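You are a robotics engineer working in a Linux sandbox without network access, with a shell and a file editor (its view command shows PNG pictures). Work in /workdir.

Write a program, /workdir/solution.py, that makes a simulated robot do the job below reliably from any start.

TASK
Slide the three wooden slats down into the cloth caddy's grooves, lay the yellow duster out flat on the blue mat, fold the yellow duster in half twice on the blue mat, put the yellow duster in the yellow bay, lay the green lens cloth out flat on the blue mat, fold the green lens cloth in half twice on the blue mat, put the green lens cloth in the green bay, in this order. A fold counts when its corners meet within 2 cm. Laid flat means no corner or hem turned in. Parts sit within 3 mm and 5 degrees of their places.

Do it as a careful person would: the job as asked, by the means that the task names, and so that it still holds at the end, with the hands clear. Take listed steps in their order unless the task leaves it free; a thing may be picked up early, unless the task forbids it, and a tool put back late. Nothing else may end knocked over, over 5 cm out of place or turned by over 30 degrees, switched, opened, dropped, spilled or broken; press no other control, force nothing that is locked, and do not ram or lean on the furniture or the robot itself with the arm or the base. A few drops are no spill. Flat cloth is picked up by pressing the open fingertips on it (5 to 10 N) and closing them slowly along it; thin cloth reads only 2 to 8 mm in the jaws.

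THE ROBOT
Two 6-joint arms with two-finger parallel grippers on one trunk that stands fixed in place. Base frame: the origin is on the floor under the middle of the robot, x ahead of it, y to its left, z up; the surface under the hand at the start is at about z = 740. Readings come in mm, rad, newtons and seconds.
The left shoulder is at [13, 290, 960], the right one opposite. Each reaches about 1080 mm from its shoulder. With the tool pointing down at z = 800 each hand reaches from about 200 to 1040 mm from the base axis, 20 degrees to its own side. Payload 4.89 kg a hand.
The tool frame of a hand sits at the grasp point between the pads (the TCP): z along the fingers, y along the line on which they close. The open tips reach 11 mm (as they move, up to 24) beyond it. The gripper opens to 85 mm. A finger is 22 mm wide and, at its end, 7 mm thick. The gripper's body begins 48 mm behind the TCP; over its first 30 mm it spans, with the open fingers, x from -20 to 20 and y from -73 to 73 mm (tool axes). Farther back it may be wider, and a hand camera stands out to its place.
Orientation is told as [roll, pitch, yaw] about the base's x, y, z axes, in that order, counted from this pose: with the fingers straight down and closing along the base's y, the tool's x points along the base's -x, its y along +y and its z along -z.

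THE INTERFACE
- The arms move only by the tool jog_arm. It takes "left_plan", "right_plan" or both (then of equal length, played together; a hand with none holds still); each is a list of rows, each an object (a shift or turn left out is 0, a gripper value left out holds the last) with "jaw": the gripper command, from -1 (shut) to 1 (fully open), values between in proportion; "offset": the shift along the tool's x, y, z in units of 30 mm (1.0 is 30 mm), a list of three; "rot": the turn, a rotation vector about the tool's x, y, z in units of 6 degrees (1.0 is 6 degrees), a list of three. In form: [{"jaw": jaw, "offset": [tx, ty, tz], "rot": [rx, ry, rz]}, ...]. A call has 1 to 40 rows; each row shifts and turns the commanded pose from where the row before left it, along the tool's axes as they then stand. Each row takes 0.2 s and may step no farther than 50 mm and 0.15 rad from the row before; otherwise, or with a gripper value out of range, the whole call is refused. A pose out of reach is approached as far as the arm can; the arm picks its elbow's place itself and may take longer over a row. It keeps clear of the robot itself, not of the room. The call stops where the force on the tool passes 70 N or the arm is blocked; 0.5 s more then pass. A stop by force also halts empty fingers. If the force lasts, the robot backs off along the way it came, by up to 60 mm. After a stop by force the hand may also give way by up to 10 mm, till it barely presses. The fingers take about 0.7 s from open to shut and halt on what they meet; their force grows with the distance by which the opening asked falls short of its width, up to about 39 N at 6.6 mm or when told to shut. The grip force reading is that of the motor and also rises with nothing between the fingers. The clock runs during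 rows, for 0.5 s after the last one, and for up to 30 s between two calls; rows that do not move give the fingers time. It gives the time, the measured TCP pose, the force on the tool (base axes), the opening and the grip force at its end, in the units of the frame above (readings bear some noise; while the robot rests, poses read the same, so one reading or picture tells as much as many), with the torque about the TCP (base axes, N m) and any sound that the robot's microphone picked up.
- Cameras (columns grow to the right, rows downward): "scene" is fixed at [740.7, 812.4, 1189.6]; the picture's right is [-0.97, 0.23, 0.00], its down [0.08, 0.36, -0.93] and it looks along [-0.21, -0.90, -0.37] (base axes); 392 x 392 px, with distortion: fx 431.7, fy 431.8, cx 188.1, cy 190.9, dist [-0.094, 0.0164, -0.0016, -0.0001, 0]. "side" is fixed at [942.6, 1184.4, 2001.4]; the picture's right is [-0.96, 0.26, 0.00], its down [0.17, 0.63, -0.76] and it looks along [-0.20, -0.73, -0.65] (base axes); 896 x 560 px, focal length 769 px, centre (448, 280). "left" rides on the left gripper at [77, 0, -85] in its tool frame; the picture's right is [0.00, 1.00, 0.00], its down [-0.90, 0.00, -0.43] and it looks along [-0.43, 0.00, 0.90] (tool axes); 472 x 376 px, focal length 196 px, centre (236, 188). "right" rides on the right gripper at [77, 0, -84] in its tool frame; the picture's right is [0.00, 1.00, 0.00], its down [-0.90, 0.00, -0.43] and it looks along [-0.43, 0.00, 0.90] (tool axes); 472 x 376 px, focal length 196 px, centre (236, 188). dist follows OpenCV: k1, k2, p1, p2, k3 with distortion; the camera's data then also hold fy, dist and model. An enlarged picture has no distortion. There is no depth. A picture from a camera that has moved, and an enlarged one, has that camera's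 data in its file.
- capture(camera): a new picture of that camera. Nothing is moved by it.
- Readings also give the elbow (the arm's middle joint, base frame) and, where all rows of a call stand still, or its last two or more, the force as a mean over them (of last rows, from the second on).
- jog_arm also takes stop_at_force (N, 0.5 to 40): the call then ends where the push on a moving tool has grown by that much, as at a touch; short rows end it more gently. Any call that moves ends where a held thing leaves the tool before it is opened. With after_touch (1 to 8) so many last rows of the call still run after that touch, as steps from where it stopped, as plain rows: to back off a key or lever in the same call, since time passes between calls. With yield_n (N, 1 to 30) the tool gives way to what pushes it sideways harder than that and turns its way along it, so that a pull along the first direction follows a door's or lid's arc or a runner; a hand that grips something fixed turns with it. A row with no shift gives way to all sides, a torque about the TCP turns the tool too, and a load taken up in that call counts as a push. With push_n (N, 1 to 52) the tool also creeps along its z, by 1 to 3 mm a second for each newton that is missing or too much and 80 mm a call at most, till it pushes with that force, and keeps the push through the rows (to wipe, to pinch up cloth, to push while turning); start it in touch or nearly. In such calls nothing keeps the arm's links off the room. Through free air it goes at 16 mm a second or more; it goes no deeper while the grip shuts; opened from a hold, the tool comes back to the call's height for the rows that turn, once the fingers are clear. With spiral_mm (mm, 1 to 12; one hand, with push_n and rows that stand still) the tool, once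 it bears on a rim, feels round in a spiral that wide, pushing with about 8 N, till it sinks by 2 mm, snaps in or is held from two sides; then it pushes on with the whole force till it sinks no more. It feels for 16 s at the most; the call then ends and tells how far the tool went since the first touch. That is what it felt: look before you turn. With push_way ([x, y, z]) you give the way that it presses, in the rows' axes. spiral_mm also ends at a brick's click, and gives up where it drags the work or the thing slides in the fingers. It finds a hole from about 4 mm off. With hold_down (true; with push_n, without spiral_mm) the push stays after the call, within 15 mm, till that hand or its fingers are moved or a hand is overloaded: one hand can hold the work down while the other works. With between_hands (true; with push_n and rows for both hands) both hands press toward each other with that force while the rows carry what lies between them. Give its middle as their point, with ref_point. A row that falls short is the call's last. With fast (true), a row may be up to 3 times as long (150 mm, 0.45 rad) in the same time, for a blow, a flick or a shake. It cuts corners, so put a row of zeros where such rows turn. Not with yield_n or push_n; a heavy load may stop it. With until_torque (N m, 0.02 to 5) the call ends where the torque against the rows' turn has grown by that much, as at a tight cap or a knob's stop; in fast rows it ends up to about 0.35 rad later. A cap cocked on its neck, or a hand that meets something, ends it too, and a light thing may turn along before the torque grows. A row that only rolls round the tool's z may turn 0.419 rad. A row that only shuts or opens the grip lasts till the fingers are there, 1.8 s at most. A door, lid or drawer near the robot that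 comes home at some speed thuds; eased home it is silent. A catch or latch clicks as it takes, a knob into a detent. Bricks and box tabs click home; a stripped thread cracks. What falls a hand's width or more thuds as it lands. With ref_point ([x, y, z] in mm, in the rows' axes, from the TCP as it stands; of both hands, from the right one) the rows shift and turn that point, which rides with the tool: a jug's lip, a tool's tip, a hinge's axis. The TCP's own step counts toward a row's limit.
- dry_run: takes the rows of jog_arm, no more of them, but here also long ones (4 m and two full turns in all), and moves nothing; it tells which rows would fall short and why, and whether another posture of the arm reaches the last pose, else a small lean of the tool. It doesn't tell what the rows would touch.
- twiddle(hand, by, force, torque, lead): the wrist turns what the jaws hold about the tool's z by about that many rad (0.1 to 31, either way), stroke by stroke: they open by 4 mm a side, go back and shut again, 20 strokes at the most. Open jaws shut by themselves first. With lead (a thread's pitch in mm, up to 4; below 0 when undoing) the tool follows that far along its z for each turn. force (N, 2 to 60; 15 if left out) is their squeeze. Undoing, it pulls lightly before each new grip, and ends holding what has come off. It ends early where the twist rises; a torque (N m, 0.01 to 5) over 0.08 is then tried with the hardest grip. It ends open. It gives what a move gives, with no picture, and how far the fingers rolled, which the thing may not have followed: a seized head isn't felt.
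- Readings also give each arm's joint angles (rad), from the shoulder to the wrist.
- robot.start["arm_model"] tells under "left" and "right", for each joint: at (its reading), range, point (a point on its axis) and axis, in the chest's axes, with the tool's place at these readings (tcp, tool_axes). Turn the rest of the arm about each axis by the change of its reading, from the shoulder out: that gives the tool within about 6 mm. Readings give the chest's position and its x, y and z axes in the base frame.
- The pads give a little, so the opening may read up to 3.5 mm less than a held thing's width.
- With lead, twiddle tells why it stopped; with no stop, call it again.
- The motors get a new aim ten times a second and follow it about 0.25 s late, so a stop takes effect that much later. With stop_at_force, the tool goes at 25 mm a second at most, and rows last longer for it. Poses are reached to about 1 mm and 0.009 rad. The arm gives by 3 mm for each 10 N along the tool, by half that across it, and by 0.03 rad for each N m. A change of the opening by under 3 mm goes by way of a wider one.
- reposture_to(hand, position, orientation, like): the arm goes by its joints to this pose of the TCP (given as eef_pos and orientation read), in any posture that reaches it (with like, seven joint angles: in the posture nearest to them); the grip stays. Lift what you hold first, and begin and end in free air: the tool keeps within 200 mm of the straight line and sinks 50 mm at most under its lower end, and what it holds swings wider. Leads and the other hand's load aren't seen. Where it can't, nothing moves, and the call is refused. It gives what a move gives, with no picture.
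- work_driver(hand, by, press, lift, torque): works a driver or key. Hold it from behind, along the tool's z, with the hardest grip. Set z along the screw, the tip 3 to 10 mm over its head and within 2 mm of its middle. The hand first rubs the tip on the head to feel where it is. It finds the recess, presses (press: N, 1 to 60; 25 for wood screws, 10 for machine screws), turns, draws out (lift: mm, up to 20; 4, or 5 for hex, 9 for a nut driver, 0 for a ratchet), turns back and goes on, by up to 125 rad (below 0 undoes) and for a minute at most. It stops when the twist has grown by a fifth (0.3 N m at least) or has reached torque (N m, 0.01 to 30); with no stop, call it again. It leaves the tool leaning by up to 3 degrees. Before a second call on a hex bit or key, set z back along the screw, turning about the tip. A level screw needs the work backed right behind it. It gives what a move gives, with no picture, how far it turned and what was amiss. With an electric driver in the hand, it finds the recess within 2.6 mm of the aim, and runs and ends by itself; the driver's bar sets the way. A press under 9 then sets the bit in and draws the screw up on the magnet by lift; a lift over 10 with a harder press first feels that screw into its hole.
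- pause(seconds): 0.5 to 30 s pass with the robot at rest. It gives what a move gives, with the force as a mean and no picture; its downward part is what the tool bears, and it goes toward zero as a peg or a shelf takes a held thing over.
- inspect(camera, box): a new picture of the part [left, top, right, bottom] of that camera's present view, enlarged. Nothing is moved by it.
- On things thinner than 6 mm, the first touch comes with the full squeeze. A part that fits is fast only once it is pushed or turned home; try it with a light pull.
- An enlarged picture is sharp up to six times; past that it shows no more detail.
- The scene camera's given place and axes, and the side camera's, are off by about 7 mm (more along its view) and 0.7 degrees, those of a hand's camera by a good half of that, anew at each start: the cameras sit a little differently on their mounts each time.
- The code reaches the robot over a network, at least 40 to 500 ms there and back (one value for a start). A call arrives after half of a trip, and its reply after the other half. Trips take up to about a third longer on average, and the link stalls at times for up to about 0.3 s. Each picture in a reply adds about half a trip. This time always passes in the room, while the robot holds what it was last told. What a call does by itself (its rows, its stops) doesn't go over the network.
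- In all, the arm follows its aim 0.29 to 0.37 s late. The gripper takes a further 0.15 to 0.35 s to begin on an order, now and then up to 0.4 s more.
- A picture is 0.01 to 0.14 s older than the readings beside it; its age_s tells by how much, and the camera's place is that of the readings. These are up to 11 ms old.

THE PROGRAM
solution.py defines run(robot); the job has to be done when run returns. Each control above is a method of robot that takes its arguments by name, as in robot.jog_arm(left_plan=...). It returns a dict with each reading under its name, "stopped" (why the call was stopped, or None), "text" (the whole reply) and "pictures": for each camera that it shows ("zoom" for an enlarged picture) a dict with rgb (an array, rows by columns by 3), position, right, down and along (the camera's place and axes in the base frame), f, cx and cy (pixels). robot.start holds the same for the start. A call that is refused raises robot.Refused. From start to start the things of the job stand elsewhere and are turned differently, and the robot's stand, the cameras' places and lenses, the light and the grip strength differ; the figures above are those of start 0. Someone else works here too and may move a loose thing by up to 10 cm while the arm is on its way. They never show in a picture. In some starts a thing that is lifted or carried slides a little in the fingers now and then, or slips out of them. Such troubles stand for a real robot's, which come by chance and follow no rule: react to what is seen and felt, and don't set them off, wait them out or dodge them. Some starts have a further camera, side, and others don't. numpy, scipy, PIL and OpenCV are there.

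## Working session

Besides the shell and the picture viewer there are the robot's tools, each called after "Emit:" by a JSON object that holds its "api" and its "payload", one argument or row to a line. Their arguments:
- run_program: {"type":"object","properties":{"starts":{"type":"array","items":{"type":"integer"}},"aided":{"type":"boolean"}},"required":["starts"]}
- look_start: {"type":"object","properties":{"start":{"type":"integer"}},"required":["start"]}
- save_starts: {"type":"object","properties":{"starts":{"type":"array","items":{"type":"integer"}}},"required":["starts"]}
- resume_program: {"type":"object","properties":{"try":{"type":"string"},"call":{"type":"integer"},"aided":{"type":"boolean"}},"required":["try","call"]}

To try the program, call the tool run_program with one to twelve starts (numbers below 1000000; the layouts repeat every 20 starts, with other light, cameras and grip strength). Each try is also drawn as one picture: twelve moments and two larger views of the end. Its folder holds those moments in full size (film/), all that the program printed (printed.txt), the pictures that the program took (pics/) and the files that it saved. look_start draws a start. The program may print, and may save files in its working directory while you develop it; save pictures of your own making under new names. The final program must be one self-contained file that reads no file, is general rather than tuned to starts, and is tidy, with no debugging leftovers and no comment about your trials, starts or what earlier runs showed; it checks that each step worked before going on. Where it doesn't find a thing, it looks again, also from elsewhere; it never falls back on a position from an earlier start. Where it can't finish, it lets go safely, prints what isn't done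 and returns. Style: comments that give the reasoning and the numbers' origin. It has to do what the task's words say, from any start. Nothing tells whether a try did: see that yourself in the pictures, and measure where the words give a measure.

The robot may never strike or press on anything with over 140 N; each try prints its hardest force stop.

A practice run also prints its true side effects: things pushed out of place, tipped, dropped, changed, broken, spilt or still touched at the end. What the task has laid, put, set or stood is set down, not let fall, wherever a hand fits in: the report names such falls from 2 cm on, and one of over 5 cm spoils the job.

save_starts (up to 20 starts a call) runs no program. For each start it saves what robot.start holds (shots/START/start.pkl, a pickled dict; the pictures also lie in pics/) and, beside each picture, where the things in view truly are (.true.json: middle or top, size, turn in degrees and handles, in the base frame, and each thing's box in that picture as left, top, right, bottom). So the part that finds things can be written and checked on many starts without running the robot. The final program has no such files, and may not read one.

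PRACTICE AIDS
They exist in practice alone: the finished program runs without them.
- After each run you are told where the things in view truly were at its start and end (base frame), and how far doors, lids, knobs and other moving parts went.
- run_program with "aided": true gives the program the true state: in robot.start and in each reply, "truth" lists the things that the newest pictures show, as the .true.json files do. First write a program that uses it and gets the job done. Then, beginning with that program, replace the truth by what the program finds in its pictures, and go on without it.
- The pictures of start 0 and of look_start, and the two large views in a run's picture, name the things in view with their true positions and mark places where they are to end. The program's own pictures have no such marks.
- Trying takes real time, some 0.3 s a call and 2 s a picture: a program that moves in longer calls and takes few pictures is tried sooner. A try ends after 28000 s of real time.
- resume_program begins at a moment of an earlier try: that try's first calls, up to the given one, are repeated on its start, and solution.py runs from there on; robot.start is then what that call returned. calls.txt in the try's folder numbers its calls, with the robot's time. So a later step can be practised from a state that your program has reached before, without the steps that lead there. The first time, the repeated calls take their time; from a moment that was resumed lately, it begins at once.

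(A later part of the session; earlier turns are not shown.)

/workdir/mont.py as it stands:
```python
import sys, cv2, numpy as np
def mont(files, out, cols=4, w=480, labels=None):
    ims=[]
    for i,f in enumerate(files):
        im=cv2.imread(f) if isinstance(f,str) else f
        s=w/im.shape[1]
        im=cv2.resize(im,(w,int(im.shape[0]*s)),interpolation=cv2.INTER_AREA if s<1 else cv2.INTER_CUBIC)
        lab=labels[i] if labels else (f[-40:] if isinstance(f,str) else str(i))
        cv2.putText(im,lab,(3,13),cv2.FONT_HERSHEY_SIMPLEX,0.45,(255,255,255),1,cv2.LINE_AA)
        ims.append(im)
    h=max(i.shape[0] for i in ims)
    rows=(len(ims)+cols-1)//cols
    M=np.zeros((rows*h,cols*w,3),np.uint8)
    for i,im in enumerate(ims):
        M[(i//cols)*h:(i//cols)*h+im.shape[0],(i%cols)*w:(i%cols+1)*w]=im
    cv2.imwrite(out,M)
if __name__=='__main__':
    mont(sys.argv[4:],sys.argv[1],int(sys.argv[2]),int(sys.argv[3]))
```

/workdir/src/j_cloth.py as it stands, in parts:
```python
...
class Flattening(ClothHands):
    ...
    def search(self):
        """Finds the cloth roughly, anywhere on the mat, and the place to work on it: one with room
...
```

Emit:
{"api": "run_program", "payload": {
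  "starts": [80,83,88,90,93,98,85,87,94,82,84,86],
  "aided": true
}}

```text
start 80: the program ran to its end; ended at 762 s after 389 calls; force stops 0; side effects: green wiper is still touched; picture: runs/041_start80/film.png
truly, at the start (base frame, mm): cloth caddy middle [635.0, -200.0, 760.0], turned -90.0 degrees; caddy slat middle [497.0, 8.0, 763.0], turned -134.0 degrees; caddy slat middle [701.0, 105.0, 763.0], turned 88.0 degrees; caddy slat middle [633.0, 29.0, 763.0], turned 88.0 degrees; yellow duster middle [554.0, 263.0, 754.0]; blue mat top [670.0, 100.0, 740.0], turned 90.0 degrees; yellow bay top [541.0, -200.0, 744.0], turned 0.0 degrees; green lens cloth middle [592.0, -436.0, 756.0]; green bay top [729.0, -200.0, 744.0], turned 0.0 degrees
truly, at the end (base frame, mm): cloth caddy middle [636.0, -197.0, 760.0], turned -90.0 degrees; caddy slat middle [637.0, -197.0, 767.0], turned 90.0 degrees; caddy slat middle [825.0, -197.0, 767.0], turned 90.0 degrees; caddy slat middle [449.0, -197.0, 767.0], turned 90.0 degrees; yellow duster middle [550.0, -188.0, 750.0]; blue mat top [670.0, 100.0, 740.0], turned 90.0 degrees; yellow bay top [542.0, -197.0, 744.0], turned 0.0 degrees; green lens cloth middle [795.0, 53.0, 916.0]; green bay top [730.0, -197.0, 744.0], turned 0.0 degrees
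  118 s: done with the slats
  251 s: flat, with sides of 265 to 273 mm
  279 s: fold 1 has its corners 4 mm apart
  345 s: fold 2 has its corners 6 mm apart
  377 s: done with the yellow duster
  565 s: flat, with sides of 268 to 273 mm
  593 s: fold 1 has its corners 4 mm apart
  637 s: fold 2 has its corners 23 mm apart
EXC TimeoutError('time cap')

start 83: the program ran to its end; ended at 762 s after 388 calls; force stops 0; side effects: none; picture: runs/041_start83/film.png
truly, at the start (base frame, mm): cloth caddy middle [460.0, -223.0, 760.0], turned -89.0 degrees; caddy slat middle [342.0, 32.0, 763.0], turned 82.0 degrees; caddy slat middle [452.0, 9.0, 763.0], turned -101.0 degrees; caddy slat middle [613.0, -10.0, 763.0], turned -82.0 degrees; yellow duster middle [404.0, 213.0, 754.0]; blue mat top [520.0, 50.0, 740.0], turned 90.0 degrees; yellow bay top [366.0, -225.0, 744.0], turned 1.0 degrees; green lens cloth middle [442.0, -487.0, 756.0]; green bay top [554.0, -222.0, 744.0], turned 1.0 degrees
truly, at the end (base frame, mm): cloth caddy middle [458.0, -220.0, 760.0], turned -89.0 degrees; caddy slat middle [458.0, -221.0, 767.0], turned -89.0 degrees; caddy slat middle [646.0, -216.0, 767.0], turned 91.0 degrees; caddy slat middle [270.0, -224.0, 767.0], turned -89.0 degrees; yellow duster middle [570.0, 110.0, 742.0]; blue mat top [520.0, 50.0, 740.0], turned 90.0 degrees; yellow bay top [364.0, -222.0, 744.0], turned 1.0 degrees; green lens cloth middle [442.0, -487.0, 756.0]; green bay top [552.0, -218.0, 744.0], turned 1.0 degrees; orange t-shirt middle [823.0, 543.0, 771.0]
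  136 s: done with the slats
  283 s: flat, with sides of 270 to 275 mm
  310 s: fold 1 has its corners 4 mm apart
  356 s: fold 2 isn't neat
  446 s: flat, with sides of 267 to 275 mm
  473 s: fold 1 has its corners 3 mm apart
  519 s: fold 2 has its corners 13 mm apart
  550 s: it doesn't lie folded in its bay
EXC TimeoutError('time cap')

start 88: the program ran to its end; ended at 763 s after 408 calls; force stops 0; side effects: yellow wiper is still touched; picture: runs/041_start88/film.png
truly, at the start (base frame, mm): cloth caddy middle [520.0, -157.0, 760.0], turned -91.0 degrees; caddy slat middle [393.0, 73.0, 763.0], turned 116.0 degrees; caddy slat middle [581.0, 75.0, 763.0], turned 176.0 degrees; caddy slat middle [640.0, -6.0, 763.0], turned -13.0 degrees; yellow duster middle [454.0, 263.0, 754.0]; blue mat top [570.0, 100.0, 740.0], turned 90.0 degrees; yellow bay top [426.0, -155.0, 744.0], turned -1.0 degrees; green lens cloth middle [492.0, -437.0, 756.0]; green bay top [614.0, -159.0, 744.0], turned -1.0 degrees
truly, at the end (base frame, mm): cloth caddy middle [521.0, -152.0, 760.0], turned -92.0 degrees; caddy slat middle [333.0, -147.0, 767.0], turned 89.0 degrees; caddy slat middle [521.0, -152.0, 767.0], turned 89.0 degrees; caddy slat middle [709.0, -157.0, 767.0], turned -92.0 degrees; yellow duster middle [377.0, 149.0, 961.0]; blue mat top [570.0, 100.0, 740.0], turned 90.0 degrees; yellow bay top [427.0, -149.0, 744.0], turned -2.0 degrees; green lens cloth middle [492.0, -437.0, 756.0]; green bay top [615.0, -154.0, 744.0], turned -2.0 degrees
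  110 s: done with the slats
  232 s: flat, with sides of 268 to 273 mm
  260 s: fold 1 has its corners 5 mm apart
  302 s: fold 2 isn't neat
  642 s: flat, with sides of 269 to 274 mm
  669 s: fold 1 has its corners 5 mm apart
  714 s: fold 2 isn't neat
EXC TimeoutError('time cap')

start 90: the program ran to its end; ended at 761 s after 366 calls; force stops 0; side effects: yellow wiper is still touched; picture: runs/041_start90/film.png
truly, at the start (base frame, mm): cloth caddy middle [498.0, -216.0, 760.0], turned -89.0 degrees; caddy slat middle [599.0, -83.0, 763.0], turned -1.0 degrees; caddy slat middle [323.0, 125.0, 763.0], turned -115.0 degrees; caddy slat middle [503.0, 83.0, 763.0], turned 148.0 degrees; yellow duster middle [409.0, 218.0, 759.0]; blue mat top [520.0, 50.0, 740.0], turned 90.0 degrees; yellow bay top [404.0, -217.0, 744.0], turned 1.0 degrees; green lens cloth middle [442.0, -487.0, 756.0]; green bay top [592.0, -215.0, 744.0], turned 1.0 degrees
truly, at the end (base frame, mm): cloth caddy middle [501.0, -212.0, 760.0], turned -90.0 degrees; caddy slat middle [501.0, -212.0, 767.0], turned -90.0 degrees; caddy slat middle [313.0, -213.0, 767.0], turned 91.0 degrees; caddy slat middle [689.0, -210.0, 767.0], turned 91.0 degrees; yellow duster middle [581.0, 113.0, 742.0]; blue mat top [520.0, 50.0, 740.0], turned 90.0 degrees; yellow bay top [407.0, -213.0, 744.0], turned 0.0 degrees; green lens cloth middle [442.0, -487.0, 756.0]; green bay top [595.0, -212.0, 744.0], turned 0.0 degrees; red t-shirt middle [606.0, 531.0, 774.0]
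  140 s: done with the slats
  282 s: flat, with sides of 265 to 275 mm
  312 s: fold 1 has its corners 6 mm apart
  375 s: fold 2 isn't neat
EXC TimeoutError('time cap')

start 93: the program ran to its end; ended at 22 s after 20 calls; force stops 0; side effects: none; picture: runs/041_start93/film.png
truly, at the start (base frame, mm): cloth caddy middle [635.0, -200.0, 760.0], turned -90.0 degrees; caddy slat middle [465.0, 28.0, 763.0], turned -93.0 degrees; caddy slat middle [629.0, 1.0, 763.0], turned -83.0 degrees; caddy slat middle [535.0, 79.0, 763.0], turned -100.0 degrees; yellow duster middle [555.0, 265.0, 755.0]; blue mat top [670.0, 100.0, 740.0], turned 90.0 degrees; yellow bay top [541.0, -200.0, 744.0], turned 0.0 degrees; green lens cloth middle [592.0, -436.0, 756.0]; green bay top [729.0, -200.0, 744.0], turned 0.0 degrees
truly, at the end (base frame, mm): cloth caddy middle [635.0, -200.0, 760.0], turned -90.0 degrees; caddy slat middle [465.0, 28.0, 763.0], turned -93.0 degrees; caddy slat middle [629.0, 1.0, 763.0], turned -83.0 degrees; caddy slat middle [535.0, 79.0, 763.0], turned -100.0 degrees; yellow duster middle [555.0, 265.0, 755.0]; blue mat top [670.0, 100.0, 740.0], turned 90.0 degrees; yellow bay top [541.0, -200.0, 744.0], turned 0.0 degrees; green lens cloth middle [592.0, -436.0, 756.0]; green bay top [729.0, -200.0, 744.0], turned 0.0 degrees
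Not done: the slats, the yellow duster, the green lens cloth (the mat with the caddy wasn't found)

start 98: the program ran to its end; ended at 763 s after 397 calls; force stops 0; side effects: none; picture: runs/041_start98/film.png
truly, at the start (base frame, mm): cloth caddy middle [565.0, -237.0, 760.0], turned -88.0 degrees; caddy slat middle [463.0, -9.0, 763.0], turned -53.0 degrees; caddy slat middle [578.0, 35.0, 763.0], turned -81.0 degrees; caddy slat middle [702.0, -34.0, 763.0], turned -48.0 degrees; yellow duster middle [504.0, 213.0, 754.0]; blue mat top [620.0, 50.0, 740.0], turned 90.0 degrees; yellow bay top [471.0, -240.0, 744.0], turned 2.0 degrees; green lens cloth middle [542.0, -486.0, 756.0]; green bay top [659.0, -234.0, 744.0], turned 2.0 degrees
truly, at the end (base frame, mm): cloth caddy middle [565.0, -234.0, 760.0], turned -88.0 degrees; caddy slat middle [565.0, -235.0, 767.0], turned -88.0 degrees; caddy slat middle [377.0, -241.0, 767.0], turned -88.0 degrees; caddy slat middle [753.0, -228.0, 767.0], turned -88.0 degrees; yellow duster middle [464.0, -235.0, 748.0]; blue mat top [620.0, 50.0, 740.0], turned 90.0 degrees; yellow bay top [472.0, -238.0, 744.0], turned 2.0 degrees; green lens cloth middle [564.0, 88.0, 742.0]; green bay top [659.0, -231.0, 744.0], turned 2.0 degrees
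  106 s: done with the slats
  191 s: flat, with sides of 269 to 275 mm
  218 s: fold 1 has its corners 6 mm apart
  259 s: fold 2 has its corners 9 mm apart
  290 s: it doesn't lie folded in its bay
  430 s: flat, with sides of 269 to 273 mm
  457 s: fold 1 isn't neat
  522 s: flat, with sides of 266 to 277 mm
  548 s: fold 1 has its corners 7 mm apart
  590 s: fold 2 has its corners 15 mm apart
  620 s: done with the yellow duster
EXC TimeoutError('time cap')

start 85: the program ran to its end; ended at 761 s after 345 calls; force stops 0; side effects: yellow wiper is still touched; picture: runs/041_start85/film.png
truly, at the start (base frame, mm): cloth caddy middle [421.0, -184.0, 760.0], turned -91.0 degrees; caddy slat middle [308.0, 53.0, 763.0], turned 140.0 degrees; caddy slat middle [407.0, 28.0, 763.0], turned -91.0 degrees; caddy slat middle [490.0, 64.0, 763.0], turned 104.0 degrees; yellow duster middle [354.0, 263.0, 754.0]; blue mat top [470.0, 100.0, 740.0], turned 90.0 degrees; yellow bay top [327.0, -182.0, 744.0], turned -1.0 degrees; green lens cloth middle [392.0, -437.0, 756.0]; green bay top [515.0, -186.0, 744.0], turned -1.0 degrees
truly, at the end (base frame, mm): cloth caddy middle [420.0, -181.0, 760.0], turned -91.0 degrees; caddy slat middle [608.0, -185.0, 767.0], turned 89.0 degrees; caddy slat middle [232.0, -176.0, 767.0], turned 89.0 degrees; caddy slat middle [420.0, -181.0, 767.0], turned 89.0 degrees; yellow duster middle [525.0, 155.0, 748.0]; blue mat top [470.0, 100.0, 740.0], turned 90.0 degrees; yellow bay top [326.0, -179.0, 744.0], turned -1.0 degrees; green lens cloth middle [392.0, -437.0, 756.0]; green bay top [514.0, -183.0, 744.0], turned -1.0 degrees; red t-shirt middle [556.0, 581.0, 774.0]
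  141 s: done with the slats
  256 s: flat, with sides of 270 to 273 mm
  288 s: fold 1 has its corners 4 mm apart
  338 s: fold 2 isn't neat
  525 s: flat, with sides of 268 to 273 mm
  557 s: fold 1 has its corners 12 mm apart
  649 s: fold 1 has its corners 12 mm apart
  726 s: fold 1 has its corners 9 mm apart
EXC TimeoutError('time cap')

start 87: the program ran to its end; ended at 762 s after 420 calls; force stops 0; side effects: yellow wiper is still touched; picture: runs/041_start87/film.png
truly, at the start (base frame, mm): cloth caddy middle [532.0, -201.0, 760.0], turned -90.0 degrees; caddy slat middle [404.0, 54.0, 763.0], turned 107.0 degrees; caddy slat middle [494.0, 43.0, 763.0], turned -80.0 degrees; caddy slat middle [652.0, 94.0, 763.0], turned 3.0 degrees; yellow duster middle [454.0, 263.0, 754.0]; blue mat top [570.0, 100.0, 740.0], turned 90.0 degrees; yellow bay top [438.0, -202.0, 744.0], turned 0.0 degrees; green lens cloth middle [492.0, -437.0, 756.0]; green bay top [626.0, -200.0, 744.0], turned 0.0 degrees
truly, at the end (base frame, mm): cloth caddy middle [531.0, -196.0, 760.0], turned -90.0 degrees; caddy slat middle [342.0, -197.0, 767.0], turned 90.0 degrees; caddy slat middle [719.0, -195.0, 767.0], turned -90.0 degrees; caddy slat middle [530.0, -195.0, 767.0], turned -90.0 degrees; yellow duster middle [382.0, 109.0, 940.0]; blue mat top [570.0, 100.0, 740.0], turned 90.0 degrees; yellow bay top [437.0, -196.0, 744.0], turned 0.0 degrees; green lens cloth middle [492.0, -437.0, 756.0]; green bay top [625.0, -195.0, 744.0], turned 0.0 degrees
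  203 s: done with the slats
  292 s: flat, with sides of 269 to 274 mm
  319 s: fold 1 has its corners 6 mm apart
  378 s: fold 2 isn't neat
  663 s: flat, with sides of 271 to 274 mm
  691 s: fold 1 has its corners 14 mm apart
  745 s: fold 1 isn't neat
EXC TimeoutError('time cap')

start 94: the program ran to its end; ended at 760 s after 362 calls; force stops 0; side effects: green wiper is still touched; picture: runs/041_start94/film.png
truly, at the start (base frame, mm): cloth caddy middle [535.0, -200.0, 760.0], turned -90.0 degrees; caddy slat middle [462.0, -59.0, 763.0], turned -11.0 degrees; caddy slat middle [495.0, 155.0, 763.0], turned -93.0 degrees; caddy slat middle [610.0, 99.0, 763.0], turned 47.0 degrees; yellow duster middle [453.0, 265.0, 756.0]; blue mat top [570.0, 100.0, 740.0], turned 90.0 degrees; yellow bay top [441.0, -200.0, 744.0], turned 0.0 degrees; green lens cloth middle [492.0, -437.0, 756.0]; green bay top [629.0, -200.0, 744.0], turned 0.0 degrees
truly, at the end (base frame, mm): cloth caddy middle [537.0, -198.0, 760.0], turned -90.0 degrees; caddy slat middle [725.0, -198.0, 767.0], turned -90.0 degrees; caddy slat middle [349.0, -197.0, 767.0], turned 90.0 degrees; caddy slat middle [537.0, -198.0, 767.0], turned -90.0 degrees; yellow duster middle [447.0, -189.0, 751.0]; blue mat top [570.0, 100.0, 740.0], turned 90.0 degrees; yellow bay top [443.0, -198.0, 744.0], turned 0.0 degrees; green lens cloth middle [577.0, 139.0, 749.0]; green bay top [631.0, -197.0, 744.0], turned 0.0 degrees; red t-shirt middle [656.0, 582.0, 774.0]; orange t-shirt middle [873.0, 593.0, 771.0]
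  145 s: done with the slats
  612 s: flat, with sides of 268 to 276 mm
  642 s: fold 1 has its corners 8 mm apart
  688 s: fold 2 has its corners 9 mm apart
  723 s: done with the yellow duster
EXC TimeoutError('time cap')

start 82: the program ran to its end; ended at 760 s after 389 calls; force stops 0; side effects: yellow wiper is still touched; picture: runs/041_start82/film.png
truly, at the start (base frame, mm): cloth caddy middle [540.0, -180.0, 760.0], turned -89.0 degrees; caddy slat middle [426.0, 74.0, 763.0], turned -88.0 degrees; caddy slat middle [481.0, 123.0, 763.0], turned 89.0 degrees; caddy slat middle [565.0, 75.0, 763.0], turned 111.0 degrees; yellow duster middle [454.0, 266.0, 756.0]; blue mat top [570.0, 100.0, 740.0], turned 90.0 degrees; yellow bay top [446.0, -182.0, 744.0], turned 1.0 degrees; green lens cloth middle [492.0, -437.0, 756.0]; green bay top [634.0, -179.0, 744.0], turned 1.0 degrees
truly, at the end (base frame, mm): cloth caddy middle [542.0, -177.0, 760.0], turned -89.0 degrees; caddy slat middle [542.0, -178.0, 767.0], turned 91.0 degrees; caddy slat middle [353.0, -181.0, 767.0], turned -89.0 degrees; caddy slat middle [729.0, -174.0, 767.0], turned 91.0 degrees; yellow duster middle [537.0, 382.0, 1026.0]; blue mat top [570.0, 100.0, 740.0], turned 90.0 degrees; yellow bay top [448.0, -179.0, 744.0], turned 1.0 degrees; green lens cloth middle [492.0, -437.0, 756.0]; green bay top [635.0, -176.0, 744.0], turned 1.0 degrees; red t-shirt middle [656.0, 582.0, 774.0]
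  141 s: done with the slats
  322 s: flat, with sides of 264 to 275 mm
  350 s: fold 1 has its corners 5 mm apart
  392 s: fold 1 isn't neat
EXC TimeoutError('time cap')

start 84: the program ran to its end; ended at 762 s after 377 calls; force stops 0; side effects: none; picture: runs/041_start84/film.png
truly, at the start (base frame, mm): cloth caddy middle [426.0, -172.0, 760.0], turned -91.0 degrees; caddy slat middle [611.0, 12.0, 763.0], turned 10.0 degrees; caddy slat middle [298.0, 120.0, 763.0], turned 83.0 degrees; caddy slat middle [531.0, 108.0, 763.0], turned 174.0 degrees; yellow duster middle [354.0, 266.0, 755.0]; blue mat top [470.0, 100.0, 740.0], turned 90.0 degrees; yellow bay top [332.0, -170.0, 744.0], turned -1.0 degrees; green lens cloth middle [392.0, -437.0, 756.0]; green bay top [520.0, -173.0, 744.0], turned -1.0 degrees
truly, at the end (base frame, mm): cloth caddy middle [424.0, -171.0, 760.0], turned -91.0 degrees; caddy slat middle [612.0, -176.0, 767.0], turned -91.0 degrees; caddy slat middle [237.0, -168.0, 767.0], turned -91.0 degrees; caddy slat middle [424.0, -172.0, 767.0], turned 89.0 degrees; yellow duster middle [325.0, -162.0, 748.0]; blue mat top [470.0, 100.0, 740.0], turned 90.0 degrees; yellow bay top [330.0, -169.0, 744.0], turned -1.0 degrees; green lens cloth middle [547.0, 170.0, 743.0]; green bay top [518.0, -173.0, 744.0], turned -1.0 degrees; red t-shirt middle [556.0, 581.0, 774.0]; orange t-shirt middle [773.0, 593.0, 771.0]
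  132 s: done with the slats
  525 s: flat, with sides of 266 to 274 mm
  555 s: fold 1 has its corners 4 mm apart
  609 s: fold 2 has its corners 17 mm apart
  644 s: done with the yellow duster
EXC TimeoutError('time cap')

start 86: the program ran to its end; ended at 761 s after 386 calls; force stops 0; side effects: green wiper is still touched; picture: runs/041_start86/film.png
truly, at the start (base frame, mm): cloth caddy middle [435.0, -200.0, 760.0], turned -90.0 degrees; caddy slat middle [283.0, -9.0, 763.0], turned -131.0 degrees; caddy slat middle [584.0, 99.0, 763.0], turned 97.0 degrees; caddy slat middle [431.0, 5.0, 763.0], turned 73.0 degrees; yellow duster middle [354.0, 263.0, 754.0]; blue mat top [470.0, 100.0, 740.0], turned 90.0 degrees; yellow bay top [341.0, -200.0, 744.0], turned 0.0 degrees; green lens cloth middle [392.0, -437.0, 756.0]; green bay top [529.0, -200.0, 744.0], turned 0.0 degrees
truly, at the end (base frame, mm): cloth caddy middle [434.0, -199.0, 760.0], turned -90.0 degrees; caddy slat middle [621.0, -200.0, 767.0], turned 90.0 degrees; caddy slat middle [245.0, -200.0, 767.0], turned 90.0 degrees; caddy slat middle [433.0, -200.0, 767.0], turned -90.0 degrees; yellow duster middle [339.0, -193.0, 749.0]; blue mat top [470.0, 100.0, 740.0], turned 90.0 degrees; yellow bay top [340.0, -199.0, 744.0], turned 0.0 degrees; green lens cloth middle [548.0, 122.0, 743.0]; green bay top [528.0, -199.0, 744.0], turned 0.0 degrees; red t-shirt middle [556.0, 581.0, 774.0]; orange t-shirt middle [773.0, 593.0, 771.0]
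  133 s: done with the slats
  400 s: flat, with sides of 269 to 275 mm
  428 s: fold 1 has its corners 6 mm apart
  472 s: fold 2 has its corners 11 mm apart
  504 s: done with the yellow duster
  739 s: flat, with sides of 263 to 273 mm
EXC TimeoutError('time cap')
```

```bash
cd /workdir; for d in runs/041*; do echo == $d $(( ${d##*start} % 3 )); grep -hE "^#t=[0-9]+ (folded|pinched|fold |IN BAY|REGRIP|LOST|STOP)" $d/log.txt | awk '/fold True/{f=1;next} f{print} /folded/{f=0} /IN BAY/{print}' | sed -E 's/ +/ /g' | cut -c1-140; done; cat src/e_site.py; cat src/c_things.py
```

```text
== runs/041_start80 2
#t=309 REGRIP 2.7
#t=327 pinched ['right', 'left'] [5.1, 4.1] [5.1, 4.1]
#t=345 folded 2 [136.8 135.6 139.6 135.5] [2.2 2.5 4.9 1.7] [1.5 4. 1.1 1. ] 1 2 0 miss 6
#t=377 IN BAY -8 0.97 9 [131. 143. 140. 129.] [ 9. 4. 13. 5.] [ 4. 11. 6. 7.] 6 TRUE d[121 122 129 144 178 187] z[13 9 13 5] top 32.0
#t=618 pinched ['right', 'left'] [3.9, 3.7] [3.9, 3.7]
#t=637 folded 2 [143.4 146. 139.3 133.3] [ 1. 0.9 10.4 1.2] [7.9 3.5 1.3 1.6] 3 4 0 miss 23
== runs/041_start82 1
#t=376 pinched ['right', 'left'] [10.7, 4.5] [10.7, 4.5]
#t=392 folded 1 [136.8 272.4 137. 269.6] [ 0.6 3.1 1.7 11.1] [1.2 3.1 4. 1.7] 3 3 0 miss 1
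== runs/041_start83 2
#t=337 pinched ['right', 'left'] [3.8, 4.0] [3.8, 4.0]
#t=356 folded 2 [144.8 138.5 143.4 138.5] [ 3.6 2.4 12.1 4.1] [3.8 5.4 3.8 1.7] 1 1 30 miss 17
#t=501 pinched ['right', 'left'] [3.9, 3.4] [3.9, 3.4]
#t=519 folded 2 [141.3 140.9 140.1 135.3] [1.9 4.1 4.4 1. ] [1. 2. 1.4 2.6] 2 3 0 miss 13
#t=550 IN BAY -10 1.04 0 [129. 147. 151. 131.] [ 1. 1. 18. 8.] [ 2. 10. 10. 4.] 9 TRUE d[131 134 135 138 188 192] z[ 8 11 16 5] top 36.0
== runs/041_start84 0
#t=577 REGRIP 2.2
#t=590 pinched ['right', 'left'] [3.1, 3.6] [3.1, 3.6]
#t=609 folded 2 [144.4 138.6 137.7 133.1] [1.6 1.1 4.7 2.1] [2.1 2.1 1.3 1.2] 2 4 0 miss 17
#t=644 IN BAY -7 1.01 0 [130. 138. 141. 136.] [2. 2. 7. 5.] [2. 5. 3. 4.] 3 TRUE d[131 133 139 140 191 192] z[ 7 16 14 6] top 24.0
== runs/041_start85 1
#t=318 pinched ['right', 'left'] [4.3, 3.1] [4.3, 3.1]
#t=338 folded 2 [146.1 139.3 140.6 135. ] [ 2. 1.9 11.5 4.3] [5.1 4.4 3.1 1.1] 2 2 0 miss 20
#t=588 pinched ['right', 'left'] [2.0, 1.5] [2.0, 1.5]
#t=649 folded 1 [133.5 276.3 130.7 275.1] [1. 0.4 1.4 3.2] [1.4 1.1 2. 2.9] 4 2 0 miss 12
#t=683 pinched ['right', 'left'] [3.1, 2.0] [3.1, 2.0]
#t=726 folded 1 [133.1 278.2 133.1 278.2] [1.6 1.5 1.2 4. ] [1.1 3.4 1.4 1.2] 2 1 0 miss 9
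== runs/041_start86 2
#t=453 pinched ['right', 'left'] [3.9, 3.6] [3.9, 3.6]
#t=472 folded 2 [140.2 140.7 140.3 137.9] [2.1 2.7 5.5 1.8] [3.9 1.3 1.3 1.3] 1 1 0 miss 11
#t=504 IN BAY -10 1.0 0 [131. 134. 141. 136.] [3. 5. 5. 3.] [3. 2. 4. 2.] 3 TRUE d[124 135 138 139 187 191] z[ 5 9 21 5] top 32.0
== runs/041_start87 0
#t=346 REGRIP 2.5
#t=363 pinched ['right', 'left'] [3.5, 3.1] [3.5, 3.1]
#t=378 folded 2 [151. 145.1 138.1 137.5] [ 1.6 0.3 14. 2.9] [12.1 5.7 2.2 1.3] 2 6 0 miss 34
#t=714 pinched ['right', 'left'] [2.5, 2.2] [2.5, 2.2]
#t=745 folded 1 [131.5 281.3 145.8 276.2] [ 0.7 2.8 3.6 20.2] [ 1.7 4.2 18.1 3.4] 4 6 0 miss 20
== runs/041_start88 1
#t=284 pinched ['right', 'left'] [4.8, 4.0] [4.8, 4.0]
#t=302 folded 2 [145.2 150.1 139.1 138.5] [ 2.4 1.1 16.2 1.8] [15. 7.4 1.6 1.2] 3 5 0 miss 32
#t=696 pinched ['right', 'left'] [2.9, 3.9] [2.9, 3.9]
#t=714 folded 2 [128.7 209. 182.4 132.3] [ 1. 8. 69.9 0.5] [ 5.8 57.6 63.7 3.2] 4 26 773 miss 172
== runs/041_start90 0
#t=342 REGRIP 2.4
#t=355 pinched ['right', 'left'] [4.1, 4.5] [3.4, 4.5]
#t=375 folded 2 [155.8 142.4 140.2 137.3] [ 1.5 2. 18.7 0.9] [ 9.9 13.8 1.3 1.1] 1 6 316 miss 40
== runs/041_start93 0
== runs/041_start94 1
#t=668 pinched ['right', 'left'] [5.8, 3.6] [5.8, 3.6]
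#t=688 folded 2 [135.9 140.3 138.6 137.6] [1.7 2.2 3.3 6.4] [1.1 1.3 1.5 1.1] 1 2 6 miss 9
#t=723 IN BAY -10 0.93 10 [124. 134. 144. 131.] [ 1. 14. 13. 2.] [10. 8. 7. 1.] 10 TRUE d[115 126 133 137 173 188] z[10 8 8 6] top 35.0
== runs/041_start98 2
#t=245 pinched ['right', 'left'] [4.4, 3.6] [4.4, 3.6]
#t=259 folded 2 [140.6 138.5 139.3 137.1] [2.6 2.9 2.8 2. ] [1.3 1.2 1.1 1.3] 1 1 0 miss 9
#t=290 IN BAY -10 0.96 11 [142. 131. 134. 139.] [19. 9. 6. 16.] [13. 4. 16. 14.] 4 TRUE d[107 124 128 141 175 177] z[ 5 4 10 5] top 41.0
#t=572 pinched ['right', 'left'] [4.5, 3.7] [4.1, 3.7]
#t=590 folded 2 [143.4 133.6 141.9 137.9] [2.1 4.7 1.1 0.9] [1.2 2. 1.6 2.8] 1 3 233 miss 15
#t=620 IN BAY -5 1.01 0 [136. 134. 141. 135.] [4. 1. 6. 4.] [1. 2. 3. 3.] 2 TRUE d[129 135 137 146 193 193] z[11 11 19 5] top 22.0


# ---------------------------------------------------------------- the work place

class Site:
    """Finds the mat and the caddy, and trues the hand cameras up on the caddy's liners."""

    def __init__(self, arms):
        self.arms = arms
        self.mat = self.caddy = None
        self.views = {h: [] for h in HANDS}

    def all_views(self):
        return self.views["left"] + self.views["right"]

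    def survey(self, height=1120.0):
        """Both hands look down on the table from near and from far."""
        self.views = {h: [] for h in HANDS}
        rows = (400.0, 690.0) if self.mat is None else (self.mat.middle[0] - 90, min(self.mat.middle[0] + 130, 740))
        for x in rows:
            self.arms.travel({h: Pose((x, 200 * SIDE[h], height), tool_axes()) for h in HANDS},
                             gaps=dict.fromkeys(HANDS, FULL_OPEN), still=1)
            for hand in HANDS:
                self.views[hand].append(self.arms.look(hand))
        return self.all_views()

    def locate(self):
        for height in (1120.0, 1200.0, 1050.0):
            views = self.survey(height)
            self.mat = self.arms.mat = find_mat(views)
            self.caddy = self.mat and find_caddy(views, self.mat)
            if self.caddy is not None and self.calibrate():
                self.mat = self.arms.mat = find_mat(views) or self.mat
                return
        raise Trouble("the mat with the caddy wasn't found")

    def calibrate(self):
        """Views from opposite sides part the camera's offset from the caddy's place; views from
        its two ends part the camera's twist from the caddy's."""
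        arms, quarter = self.arms, math.pi / 2
        views = {h: list(self.views[h]) for h in HANDS}
        spots = {"left": ((0, -quarter, 290), (-60, 0, 380)),
                 "right": ((90, quarter, 240), (-90, quarter, 240), (0, 0, 400), (-90, -quarter, 240), (90, -quarter, 240))}
        for hand in HANDS:
            for along, yaw, height in spots[hand]:
                pose = arms.view_pose(hand, at(self.caddy.middle + along * self.caddy.along, FLOOR_Z), height, (yaw,))
                if pose is not None:
                    arms.travel({hand: pose}, still=2)
                    views[hand].append(arms.look(hand))
        for hand in ("right", "left"):
            caddy, mount, scatter = fit_caddy(self.caddy, views[hand], arms.mount[hand], hand == "right", True)
            note("calibrated", hand, caddy.middle, round(math.degrees(caddy.angle), 2), mount[:3], np.degrees(mount[3:]), round(scatter, 2))  #dev
            # Six times the stated error of a mount can only be a false fit.
            if scatter > 0.8 or norm(mount[:3]) > 25 or norm(mount[3:]) > 0.04:
                return False
            self.caddy, arms.mount[hand] = caddy, mount
            # The floor between the liners is the white that takes out each camera's colour cast.
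            strip = np.c_[caddy.middle + np.linspace(-50, 50, 21)[:, None] * caddy.across, np.full(21, FLOOR_Z)]
            whites = [rgb[inside] for rgb, inside in (v.sample(v.project(strip[None])) for v in views[hand])]
            white = np.median(np.concatenate(whites), axis=0)
            gain = np.clip(white[1] / white * np.exp([0.03, 0.0, -0.11]), 0.8, 1.25)
            arms.balance[hand] = arms.balance[hand] * gain
            for view in views[hand]:
                view.rgb *= gain.astype(np.float32)
        return True

    def check_caddy(self, view, colours=(YELLOW, GREEN)):
        """Brings the caddy's place up to date from a view of the right hand. False if it isn't there."""
        caddy, _, scatter = fit_caddy(self.caddy, [view], self.arms.mount["right"], colours=colours)
        note("caddy", caddy.middle, round(math.degrees(caddy.angle), 2), round(scatter, 2))  #dev
        if scatter < 0.9:
            self.caddy = caddy
        return scatter < 0.9

    def see_caddy(self, place, height, colours=(YELLOW, GREEN), yaw=0.0):
        """Looks down on the spot `place` mm along the caddy and brings the caddy's place up to date
        from the liners of these colours. If it has been moved, it is sought from higher up."""
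        for above in (560, 640, None):
            view = self.arms.look_at(at(self.caddy.middle + place * self.caddy.along, FLOOR_Z), height,
                                     ("right",), None, yaws=(yaw, 0.0))
            if self.check_caddy(view, colours):
                return view
            if above:
                wide = self.arms.look_at(at(self.caddy.middle, FLOOR_Z), above, ("right",), None, yaws=(-math.pi / 2, 0.0))
                self.caddy = find_caddy([wide], self.mat) or self.caddy
        raise Trouble("the caddy wasn't found again")

    def free_map(self, *ignored):
        """How far each spot of WHOLE_TABLE is from the things of the last survey, leaving out those
        of the `ignored` colours. The mat's edge counts less and the caddy more than other things."""
        points = WHOLE_TABLE.points(TABLE_Z)
        on_mat = self.mat.room(points)
        label = WHOLE_TABLE.classes(self.all_views(), TABLE_Z)
        things = opened(~np.isin(label, (MAT, UNSEEN) + ignored), 7) & (on_mat > 15)
        things[0, 0] = True
        return np.minimum.reduce([on_mat + 25, self.caddy.distance(points) - 15,
                                  ndimage.distance_transform_edt(~things) * WHOLE_TABLE.cell])


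# ---------------------------------------------------------------- mat, caddy and slats

TABLE_Z = 740.0                     # from the robot's description
# The caddy and the slats, as measured on the things themselves (mm).
CADDY_LONG, CADDY_WIDE, CADDY_HIGH, CADDY_FLOOR = 398.0, 188.0, 40.0, 4.0
BAY_PITCH, BAY, LINER = 188.0, 176.0, 160.0     # groove to groove; side of a bay; side of its coloured liner
SLAT_LONG, SLAT_THICK, SLAT_HIGH = 179.0, 12.0, 46.0
FLOOR_Z, RIM_Z = TABLE_Z + CADDY_FLOOR, TABLE_Z + CADDY_HIGH
WHOLE_TABLE = Grid((100, -800), (1100, 900), 3.0)


class Mat:
    def __init__(self, middle, long, wide, angle):
        self.middle, self.long, self.wide = middle, long, wide
        self.along = way(angle) * np.sign(way(angle)[1])    # toward the robot's left
        self.across = -left_of(self.along)                  # away from the robot

    def room(self, xy):
        """How far points lie inside the mat's edge."""
        d = np.asarray(xy)[..., :2] - self.middle
        return np.minimum(self.long / 2 - np.abs(d @ self.along), self.wide / 2 - np.abs(d @ self.across))


class Caddy:
    def __init__(self, middle, angle):
        self.middle, self.angle = np.array(middle, float), float(angle)
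        self.along = way(angle)                 # from the yellow bay to the green one
        self.across = left_of(self.along)

    def bay(self, colour):
        return self.middle + self.along * BAY_PITCH / 2 * (1 if colour == GREEN else -1)

    def groove(self, k):
        """The middle of the pair of grooves k = -1, 0 or 1."""
        return self.middle + self.along * BAY_PITCH * k

    def distance(self, xy):
        """How far points lie outside the caddy (below 0 inside)."""
        d = np.asarray(xy)[..., :2] - self.middle
        return np.maximum(np.abs(d @ self.along) - CADDY_LONG / 2, np.abs(d @ self.across) - CADDY_WIDE / 2)


def find_mat(views):
    parts = WHOLE_TABLE.blobs(opened(WHOLE_TABLE.classes(views, TABLE_Z) == MAT, 3), 30000)
    return Mat(*WHOLE_TABLE.box(np.any(parts, axis=0))) if parts else None


def find_caddy(views, mat):
    """A yellow and a green patch, one bay apart, with white between and beside them."""
    grid = WHOLE_TABLE
    label = grid.classes(views, FLOOR_Z)
    on_mat = mat.room(grid.points(0)) > -40
    patches = {c: [grid.box(b)[0] for b in grid.blobs(opened((label == c) & on_mat, 5), 0.4 * LINER ** 2)]
               for c in (YELLOW, GREEN)}
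    for yellow in patches[YELLOW]:
        for green in patches[GREEN]:
            if abs(norm(green - yellow) - BAY_PITCH) < 25:
                return Caddy((yellow + green) / 2, heading(green - yellow))
    return None


def liner_edges(caddy, view, reach, colours):
    """Pixels on the liners' straight edges, each with its edge's outward normal and distance
    in the caddy's own axes."""
    axes = np.array([caddy.along, caddy.across])
    pixels, lines = [], []
    for colour in colours:
        centre = axes @ (caddy.bay(colour) - caddy.middle)
        for normal in np.array([(1, 0), (-1, 0), (0, 1), (0, -1)], float):
            local = centre + normal * LINER / 2 + np.outer(np.linspace(-62, 62, 17), left_of(normal))
            points = np.c_[caddy.middle + local @ axes, np.full(len(local), FLOOR_Z)]
            # A wall or a slat hides the edge next to it from a camera that is beyond it.
            toward = view.place - points
            rise = (toward[:, :2] @ (normal @ axes)) / toward[:, 2] * (CADDY_HIGH + 6)
            points = points[rise < 4.0]
            if len(points):
                outward = np.tile(at(normal @ axes, 0), (len(points), 1))
                _, found = view.crossings(points, outward, reach, colour, (WHITE, WOOD, OTHER))
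                pixels.extend(found)
                lines.extend([(*normal, centre @ normal + LINER / 2)] * len(found))
    return np.array(pixels).reshape(-1, 2), np.array(lines).reshape(-1, 3)


def fit_caddy(caddy, views, mount, free_caddy=True, free_mount=False, colours=(YELLOW, GREEN)):
    """Fits the caddy's place, or the camera's seat on its mount, or both, to the liners' edges.
    Returns the caddy, the mount and the edges' scatter in mm (inf if too few were seen)."""
    free = np.array([free_caddy] * 3 + [free_mount] * 6)
    scale = np.array([1, 1, 0.01, 1, 1, 1, 0.004, 0.004, 0.004])
    state = np.r_[caddy.middle, caddy.angle, mount]

    def apply(values):
        state[free] = values * scale[free]
        for view in views:
            view.remount(state[3:])
        return Caddy(state[:2], state[2])

    def misfit(values, edges):
        now = apply(values)
        axes = np.array([now.along, now.across])
        off = [np.sum((view.on_level(pixels, FLOOR_Z)[:, :2] - now.middle) @ axes.T * lines[:, :2], axis=1)
               - lines[:, 2] for view, (pixels, lines) in zip(views, edges)]
        # The mount is off by some 4 mm and 0.4 degrees: a weak pull toward the given one.
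        return np.concatenate(off + [0.3 * state[3:] / np.array([4, 4, 4, 0.007, 0.007, 0.007])])

    for reach in (18.0, 8.0, 5.0):
        caddy = apply(state[free] / scale[free])
        edges = [liner_edges(caddy, view, reach, colours) for view in views]
        lines = np.concatenate([e[1] for e in edges])
        if len(lines) < 24 or np.abs(lines[:, :2]).sum(axis=0).min() < 6:
            return caddy, state[3:].copy(), math.inf
        result = optimize.least_squares(misfit, state[free] / scale[free], args=(edges,),
                                        loss="cauchy", f_scale=reach / 14)
        caddy = apply(result.x)
    return caddy, state[3:].copy(), 1.48 * float(np.median(np.abs(result.fun[:-6])))
```

```bash
cd /workdir; ls runs/041_start93/pics | grep png | tr '\n' ' '; python3 mont.py v/m.png 4 400 $(ls runs/041_start93/pics/*.png | head -12); sed -n 1,90p src/b_vision.py
```

```text
000_left.png 000_right.png 000_scene.png 000_side.png 002_left.png 003_right.png 006_left.png 007_right.png 009_left.png 010_right.png 012_left.png 014_right.png 016_left.png 017_right.png 020_left.png 021_right.png 

# ---------------------------------------------------------------- seeing

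FREE_ROWS = 204                     # above this row a hand's picture never shows its fingers
MIDDLE_BOX = (108, 0, 364, FREE_ROWS)   # that band's middle, in the picture's own proportions
UNSEEN, MAT, YELLOW, GREEN, WOOD, WHITE, OTHER = range(7)


def chroma(rgb):
    """log(R/G) and log(B/G): a shadow hardly changes them."""
    rgb = np.asarray(rgb, np.float32) + 3.0
    return np.log(rgb[..., 0] / rgb[..., 1]), np.log(rgb[..., 2] / rgb[..., 1])


def colour_classes(rgb):
    """Limits lie halfway between the clusters of (log R/G, log B/G), which a colour cast
    shifts by about 0.1: mat (-0.3, 0.15), yellow (0.23, -1.0 to -1.6), green (-0.55, -0.5),
    wood (0.35, -0.4), white (0.05, -0.13)."""
    u, v = chroma(rgb)
    label = np.full(u.shape, OTHER, np.uint8)
    label[(np.abs(u - 0.02) < 0.14) & (v < 0.03) & (v > -0.45) & (rgb.max(axis=-1) > 60)] = WHITE
    label[(u < -0.06) & (v - u > 0.12) & (v > -0.2)] = MAT
    label[(u > 0.16) & (u < 0.7) & (v < -0.15) & (v < -0.55 * u)] = WOOD
    label[(u > -0.1) & (v < -0.4) & (v < -0.2 - 2.1 * u)] = YELLOW
    label[(u < -0.22) & (v < -0.2)] = GREEN
    return label


class View:
    """A hand camera's picture. `mount` is how the camera really sits against its given place:
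    a shift (mm) and a turn (rad) in the camera's own axes."""

    def __init__(self, picture, mount, crop, balance=(1, 1, 1)):
        rgb = picture["rgb"][:FREE_ROWS] if crop else picture["rgb"]
        self.rgb = cv2.GaussianBlur(rgb.astype(np.float32), (0, 0), 0.6) * np.float32(balance)
        self.f, self.cx, self.cy = picture["f"], picture["cx"], picture["cy"]
        self.given_place = np.array(picture["position"], float)
        axes = np.array([picture["right"], picture["down"], picture["along"]], float).T
        self.given_axes = Rotation.from_matrix(axes).as_matrix()
        self.remount(mount)

    def remount(self, mount):
        self.place = self.given_place + self.given_axes @ mount[:3]
        self.axes = self.given_axes @ turn(mount[3:])

    def project(self, points):
        """Array indices (column, row); a pixel's middle is half a pixel past its index."""
        local = (np.asarray(points, float) - self.place) @ self.axes
        depth = np.maximum(local[..., 2], 1e-3)
        return np.stack([self.cx - 0.5 + self.f * local[..., 0] / depth,
                         self.cy - 0.5 + self.f * local[..., 1] / depth], axis=-1)

    def rays(self, pixels):
        pixels = np.asarray(pixels, float)
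        local = np.stack([(pixels[..., 0] + 0.5 - self.cx) / self.f,
                          (pixels[..., 1] + 0.5 - self.cy) / self.f,
                          np.ones(pixels.shape[:-1])], axis=-1)
        return local @ self.axes.T

    def on_level(self, pixels, z):
        rays = self.rays(pixels)
        return self.place + rays * ((z - self.place[2]) / rays[..., 2])[..., None]

    def sample(self, pixels):
        """Colours at a 2-D array of pixels, and which of them lie in the picture."""
        pixels = np.asarray(pixels, np.float32)
        h, w = self.rgb.shape[:2]
        inside = ((pixels[..., 0] >= 0.5) & (pixels[..., 0] <= w - 1.5)
                  & (pixels[..., 1] >= 0.5) & (pixels[..., 1] <= h - 1.5))
        return cv2.remap(self.rgb, pixels[..., 0], pixels[..., 1], cv2.INTER_LINEAR), inside

    def classes_at(self, points):
        rgb, inside = self.sample(self.project(points))
        return np.where(inside, colour_classes(rgb), UNSEEN).astype(np.uint8)

    def crossings(self, points, outward, reach, inner, outer):
        """Looks along `outward` through each point (3-D) for the nearest change from colour class
        `inner` to one of `outer`. Returns the points' indices and the changes' pixels."""
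        steps = np.linspace(-reach, reach, 41)
        pixels = self.project(points[:, None] + steps[None, :, None] * outward[:, None])
        rgb, inside = self.sample(pixels)
        label = np.where(inside, colour_classes(rgb), UNSEEN)
        found, where = [], []
        for i in np.flatnonzero(inside[:, 20]):
            edges = np.flatnonzero(np.diff(np.r_[0, label[i] == inner, 0]))
            runs = [(a, b - 1) for a, b in zip(edges[::2], edges[1::2]) if b - a >= 4 and b <= 37]
            if not runs:
                continue
            first, last = min(runs, key=lambda run: abs(run[1] - 20))
```

View /workdir/v/m.png

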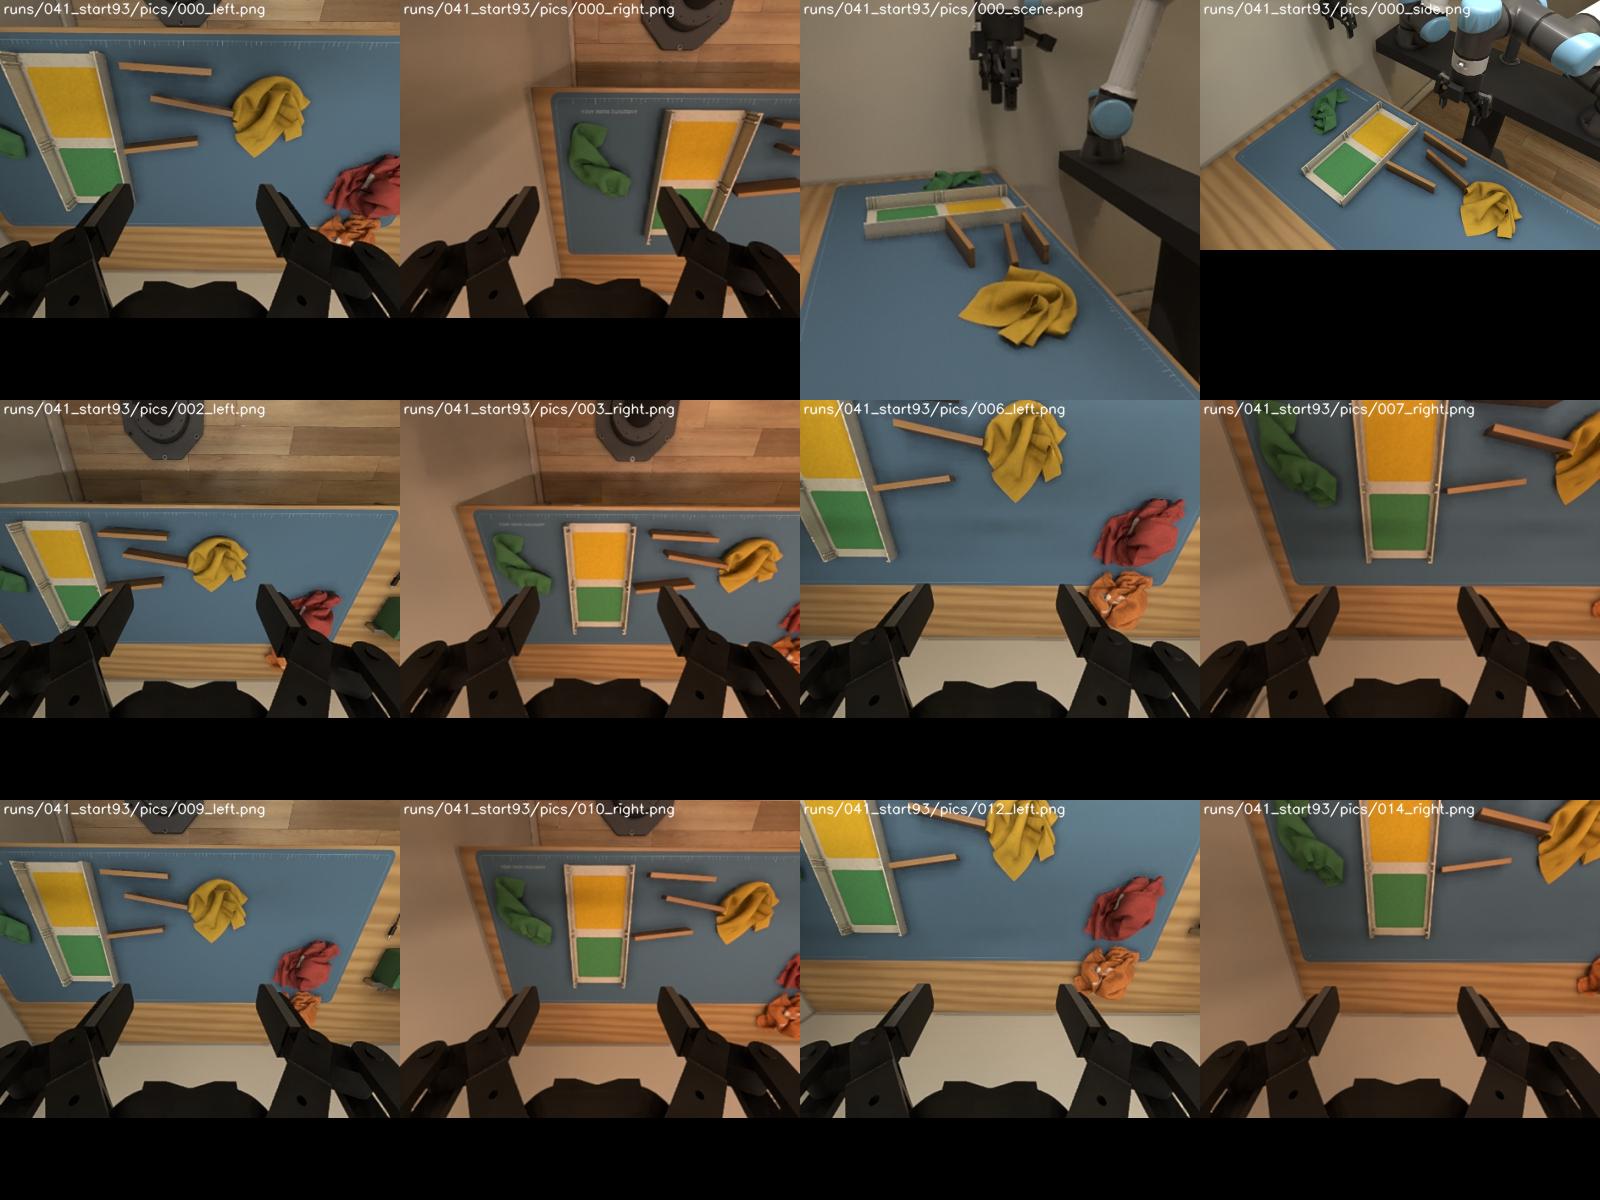

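```bash
cd /workdir; cat > ups4.py <<'E'
import glob,re,sys,cv2,numpy as np
rows=[]
num=lambda f:int(re.search(r'/o(\d+)',f).group(1))
for s in sys.argv[2:]:
    d='runs/%s_start%s'%(sys.argv[1],s)
    fs=sorted(glob.glob(d+'/o*.png'),key=num); row=[]; take=False
    for f in fs:
        k=re.search(r'_(ridge|press|toponly|up)\.png',f)
        if k:
            im=cv2.imread(f); im=cv2.resize(im,(440,220),interpolation=cv2.INTER_AREA); im=(255*(im/255.)**0.7).astype(np.uint8)
            cv2.putText(im,s+' '+k.group(1),(2,14),0,0.5,(255,255,255),1,cv2.LINE_AA); row.append(im)
            take=k.group(1)=='up'
        elif take:
            im=cv2.imread(f); im=cv2.resize(im[70:330,70:330],(220,220)); rows.append(np.hstack(row[-3:]+[im])); row=[]; take=False
cv2.imwrite('v/m.png',np.vstack(rows))
E
python3 ups4.py 041 80 83 88 90 87
```

```text
(no output)
```

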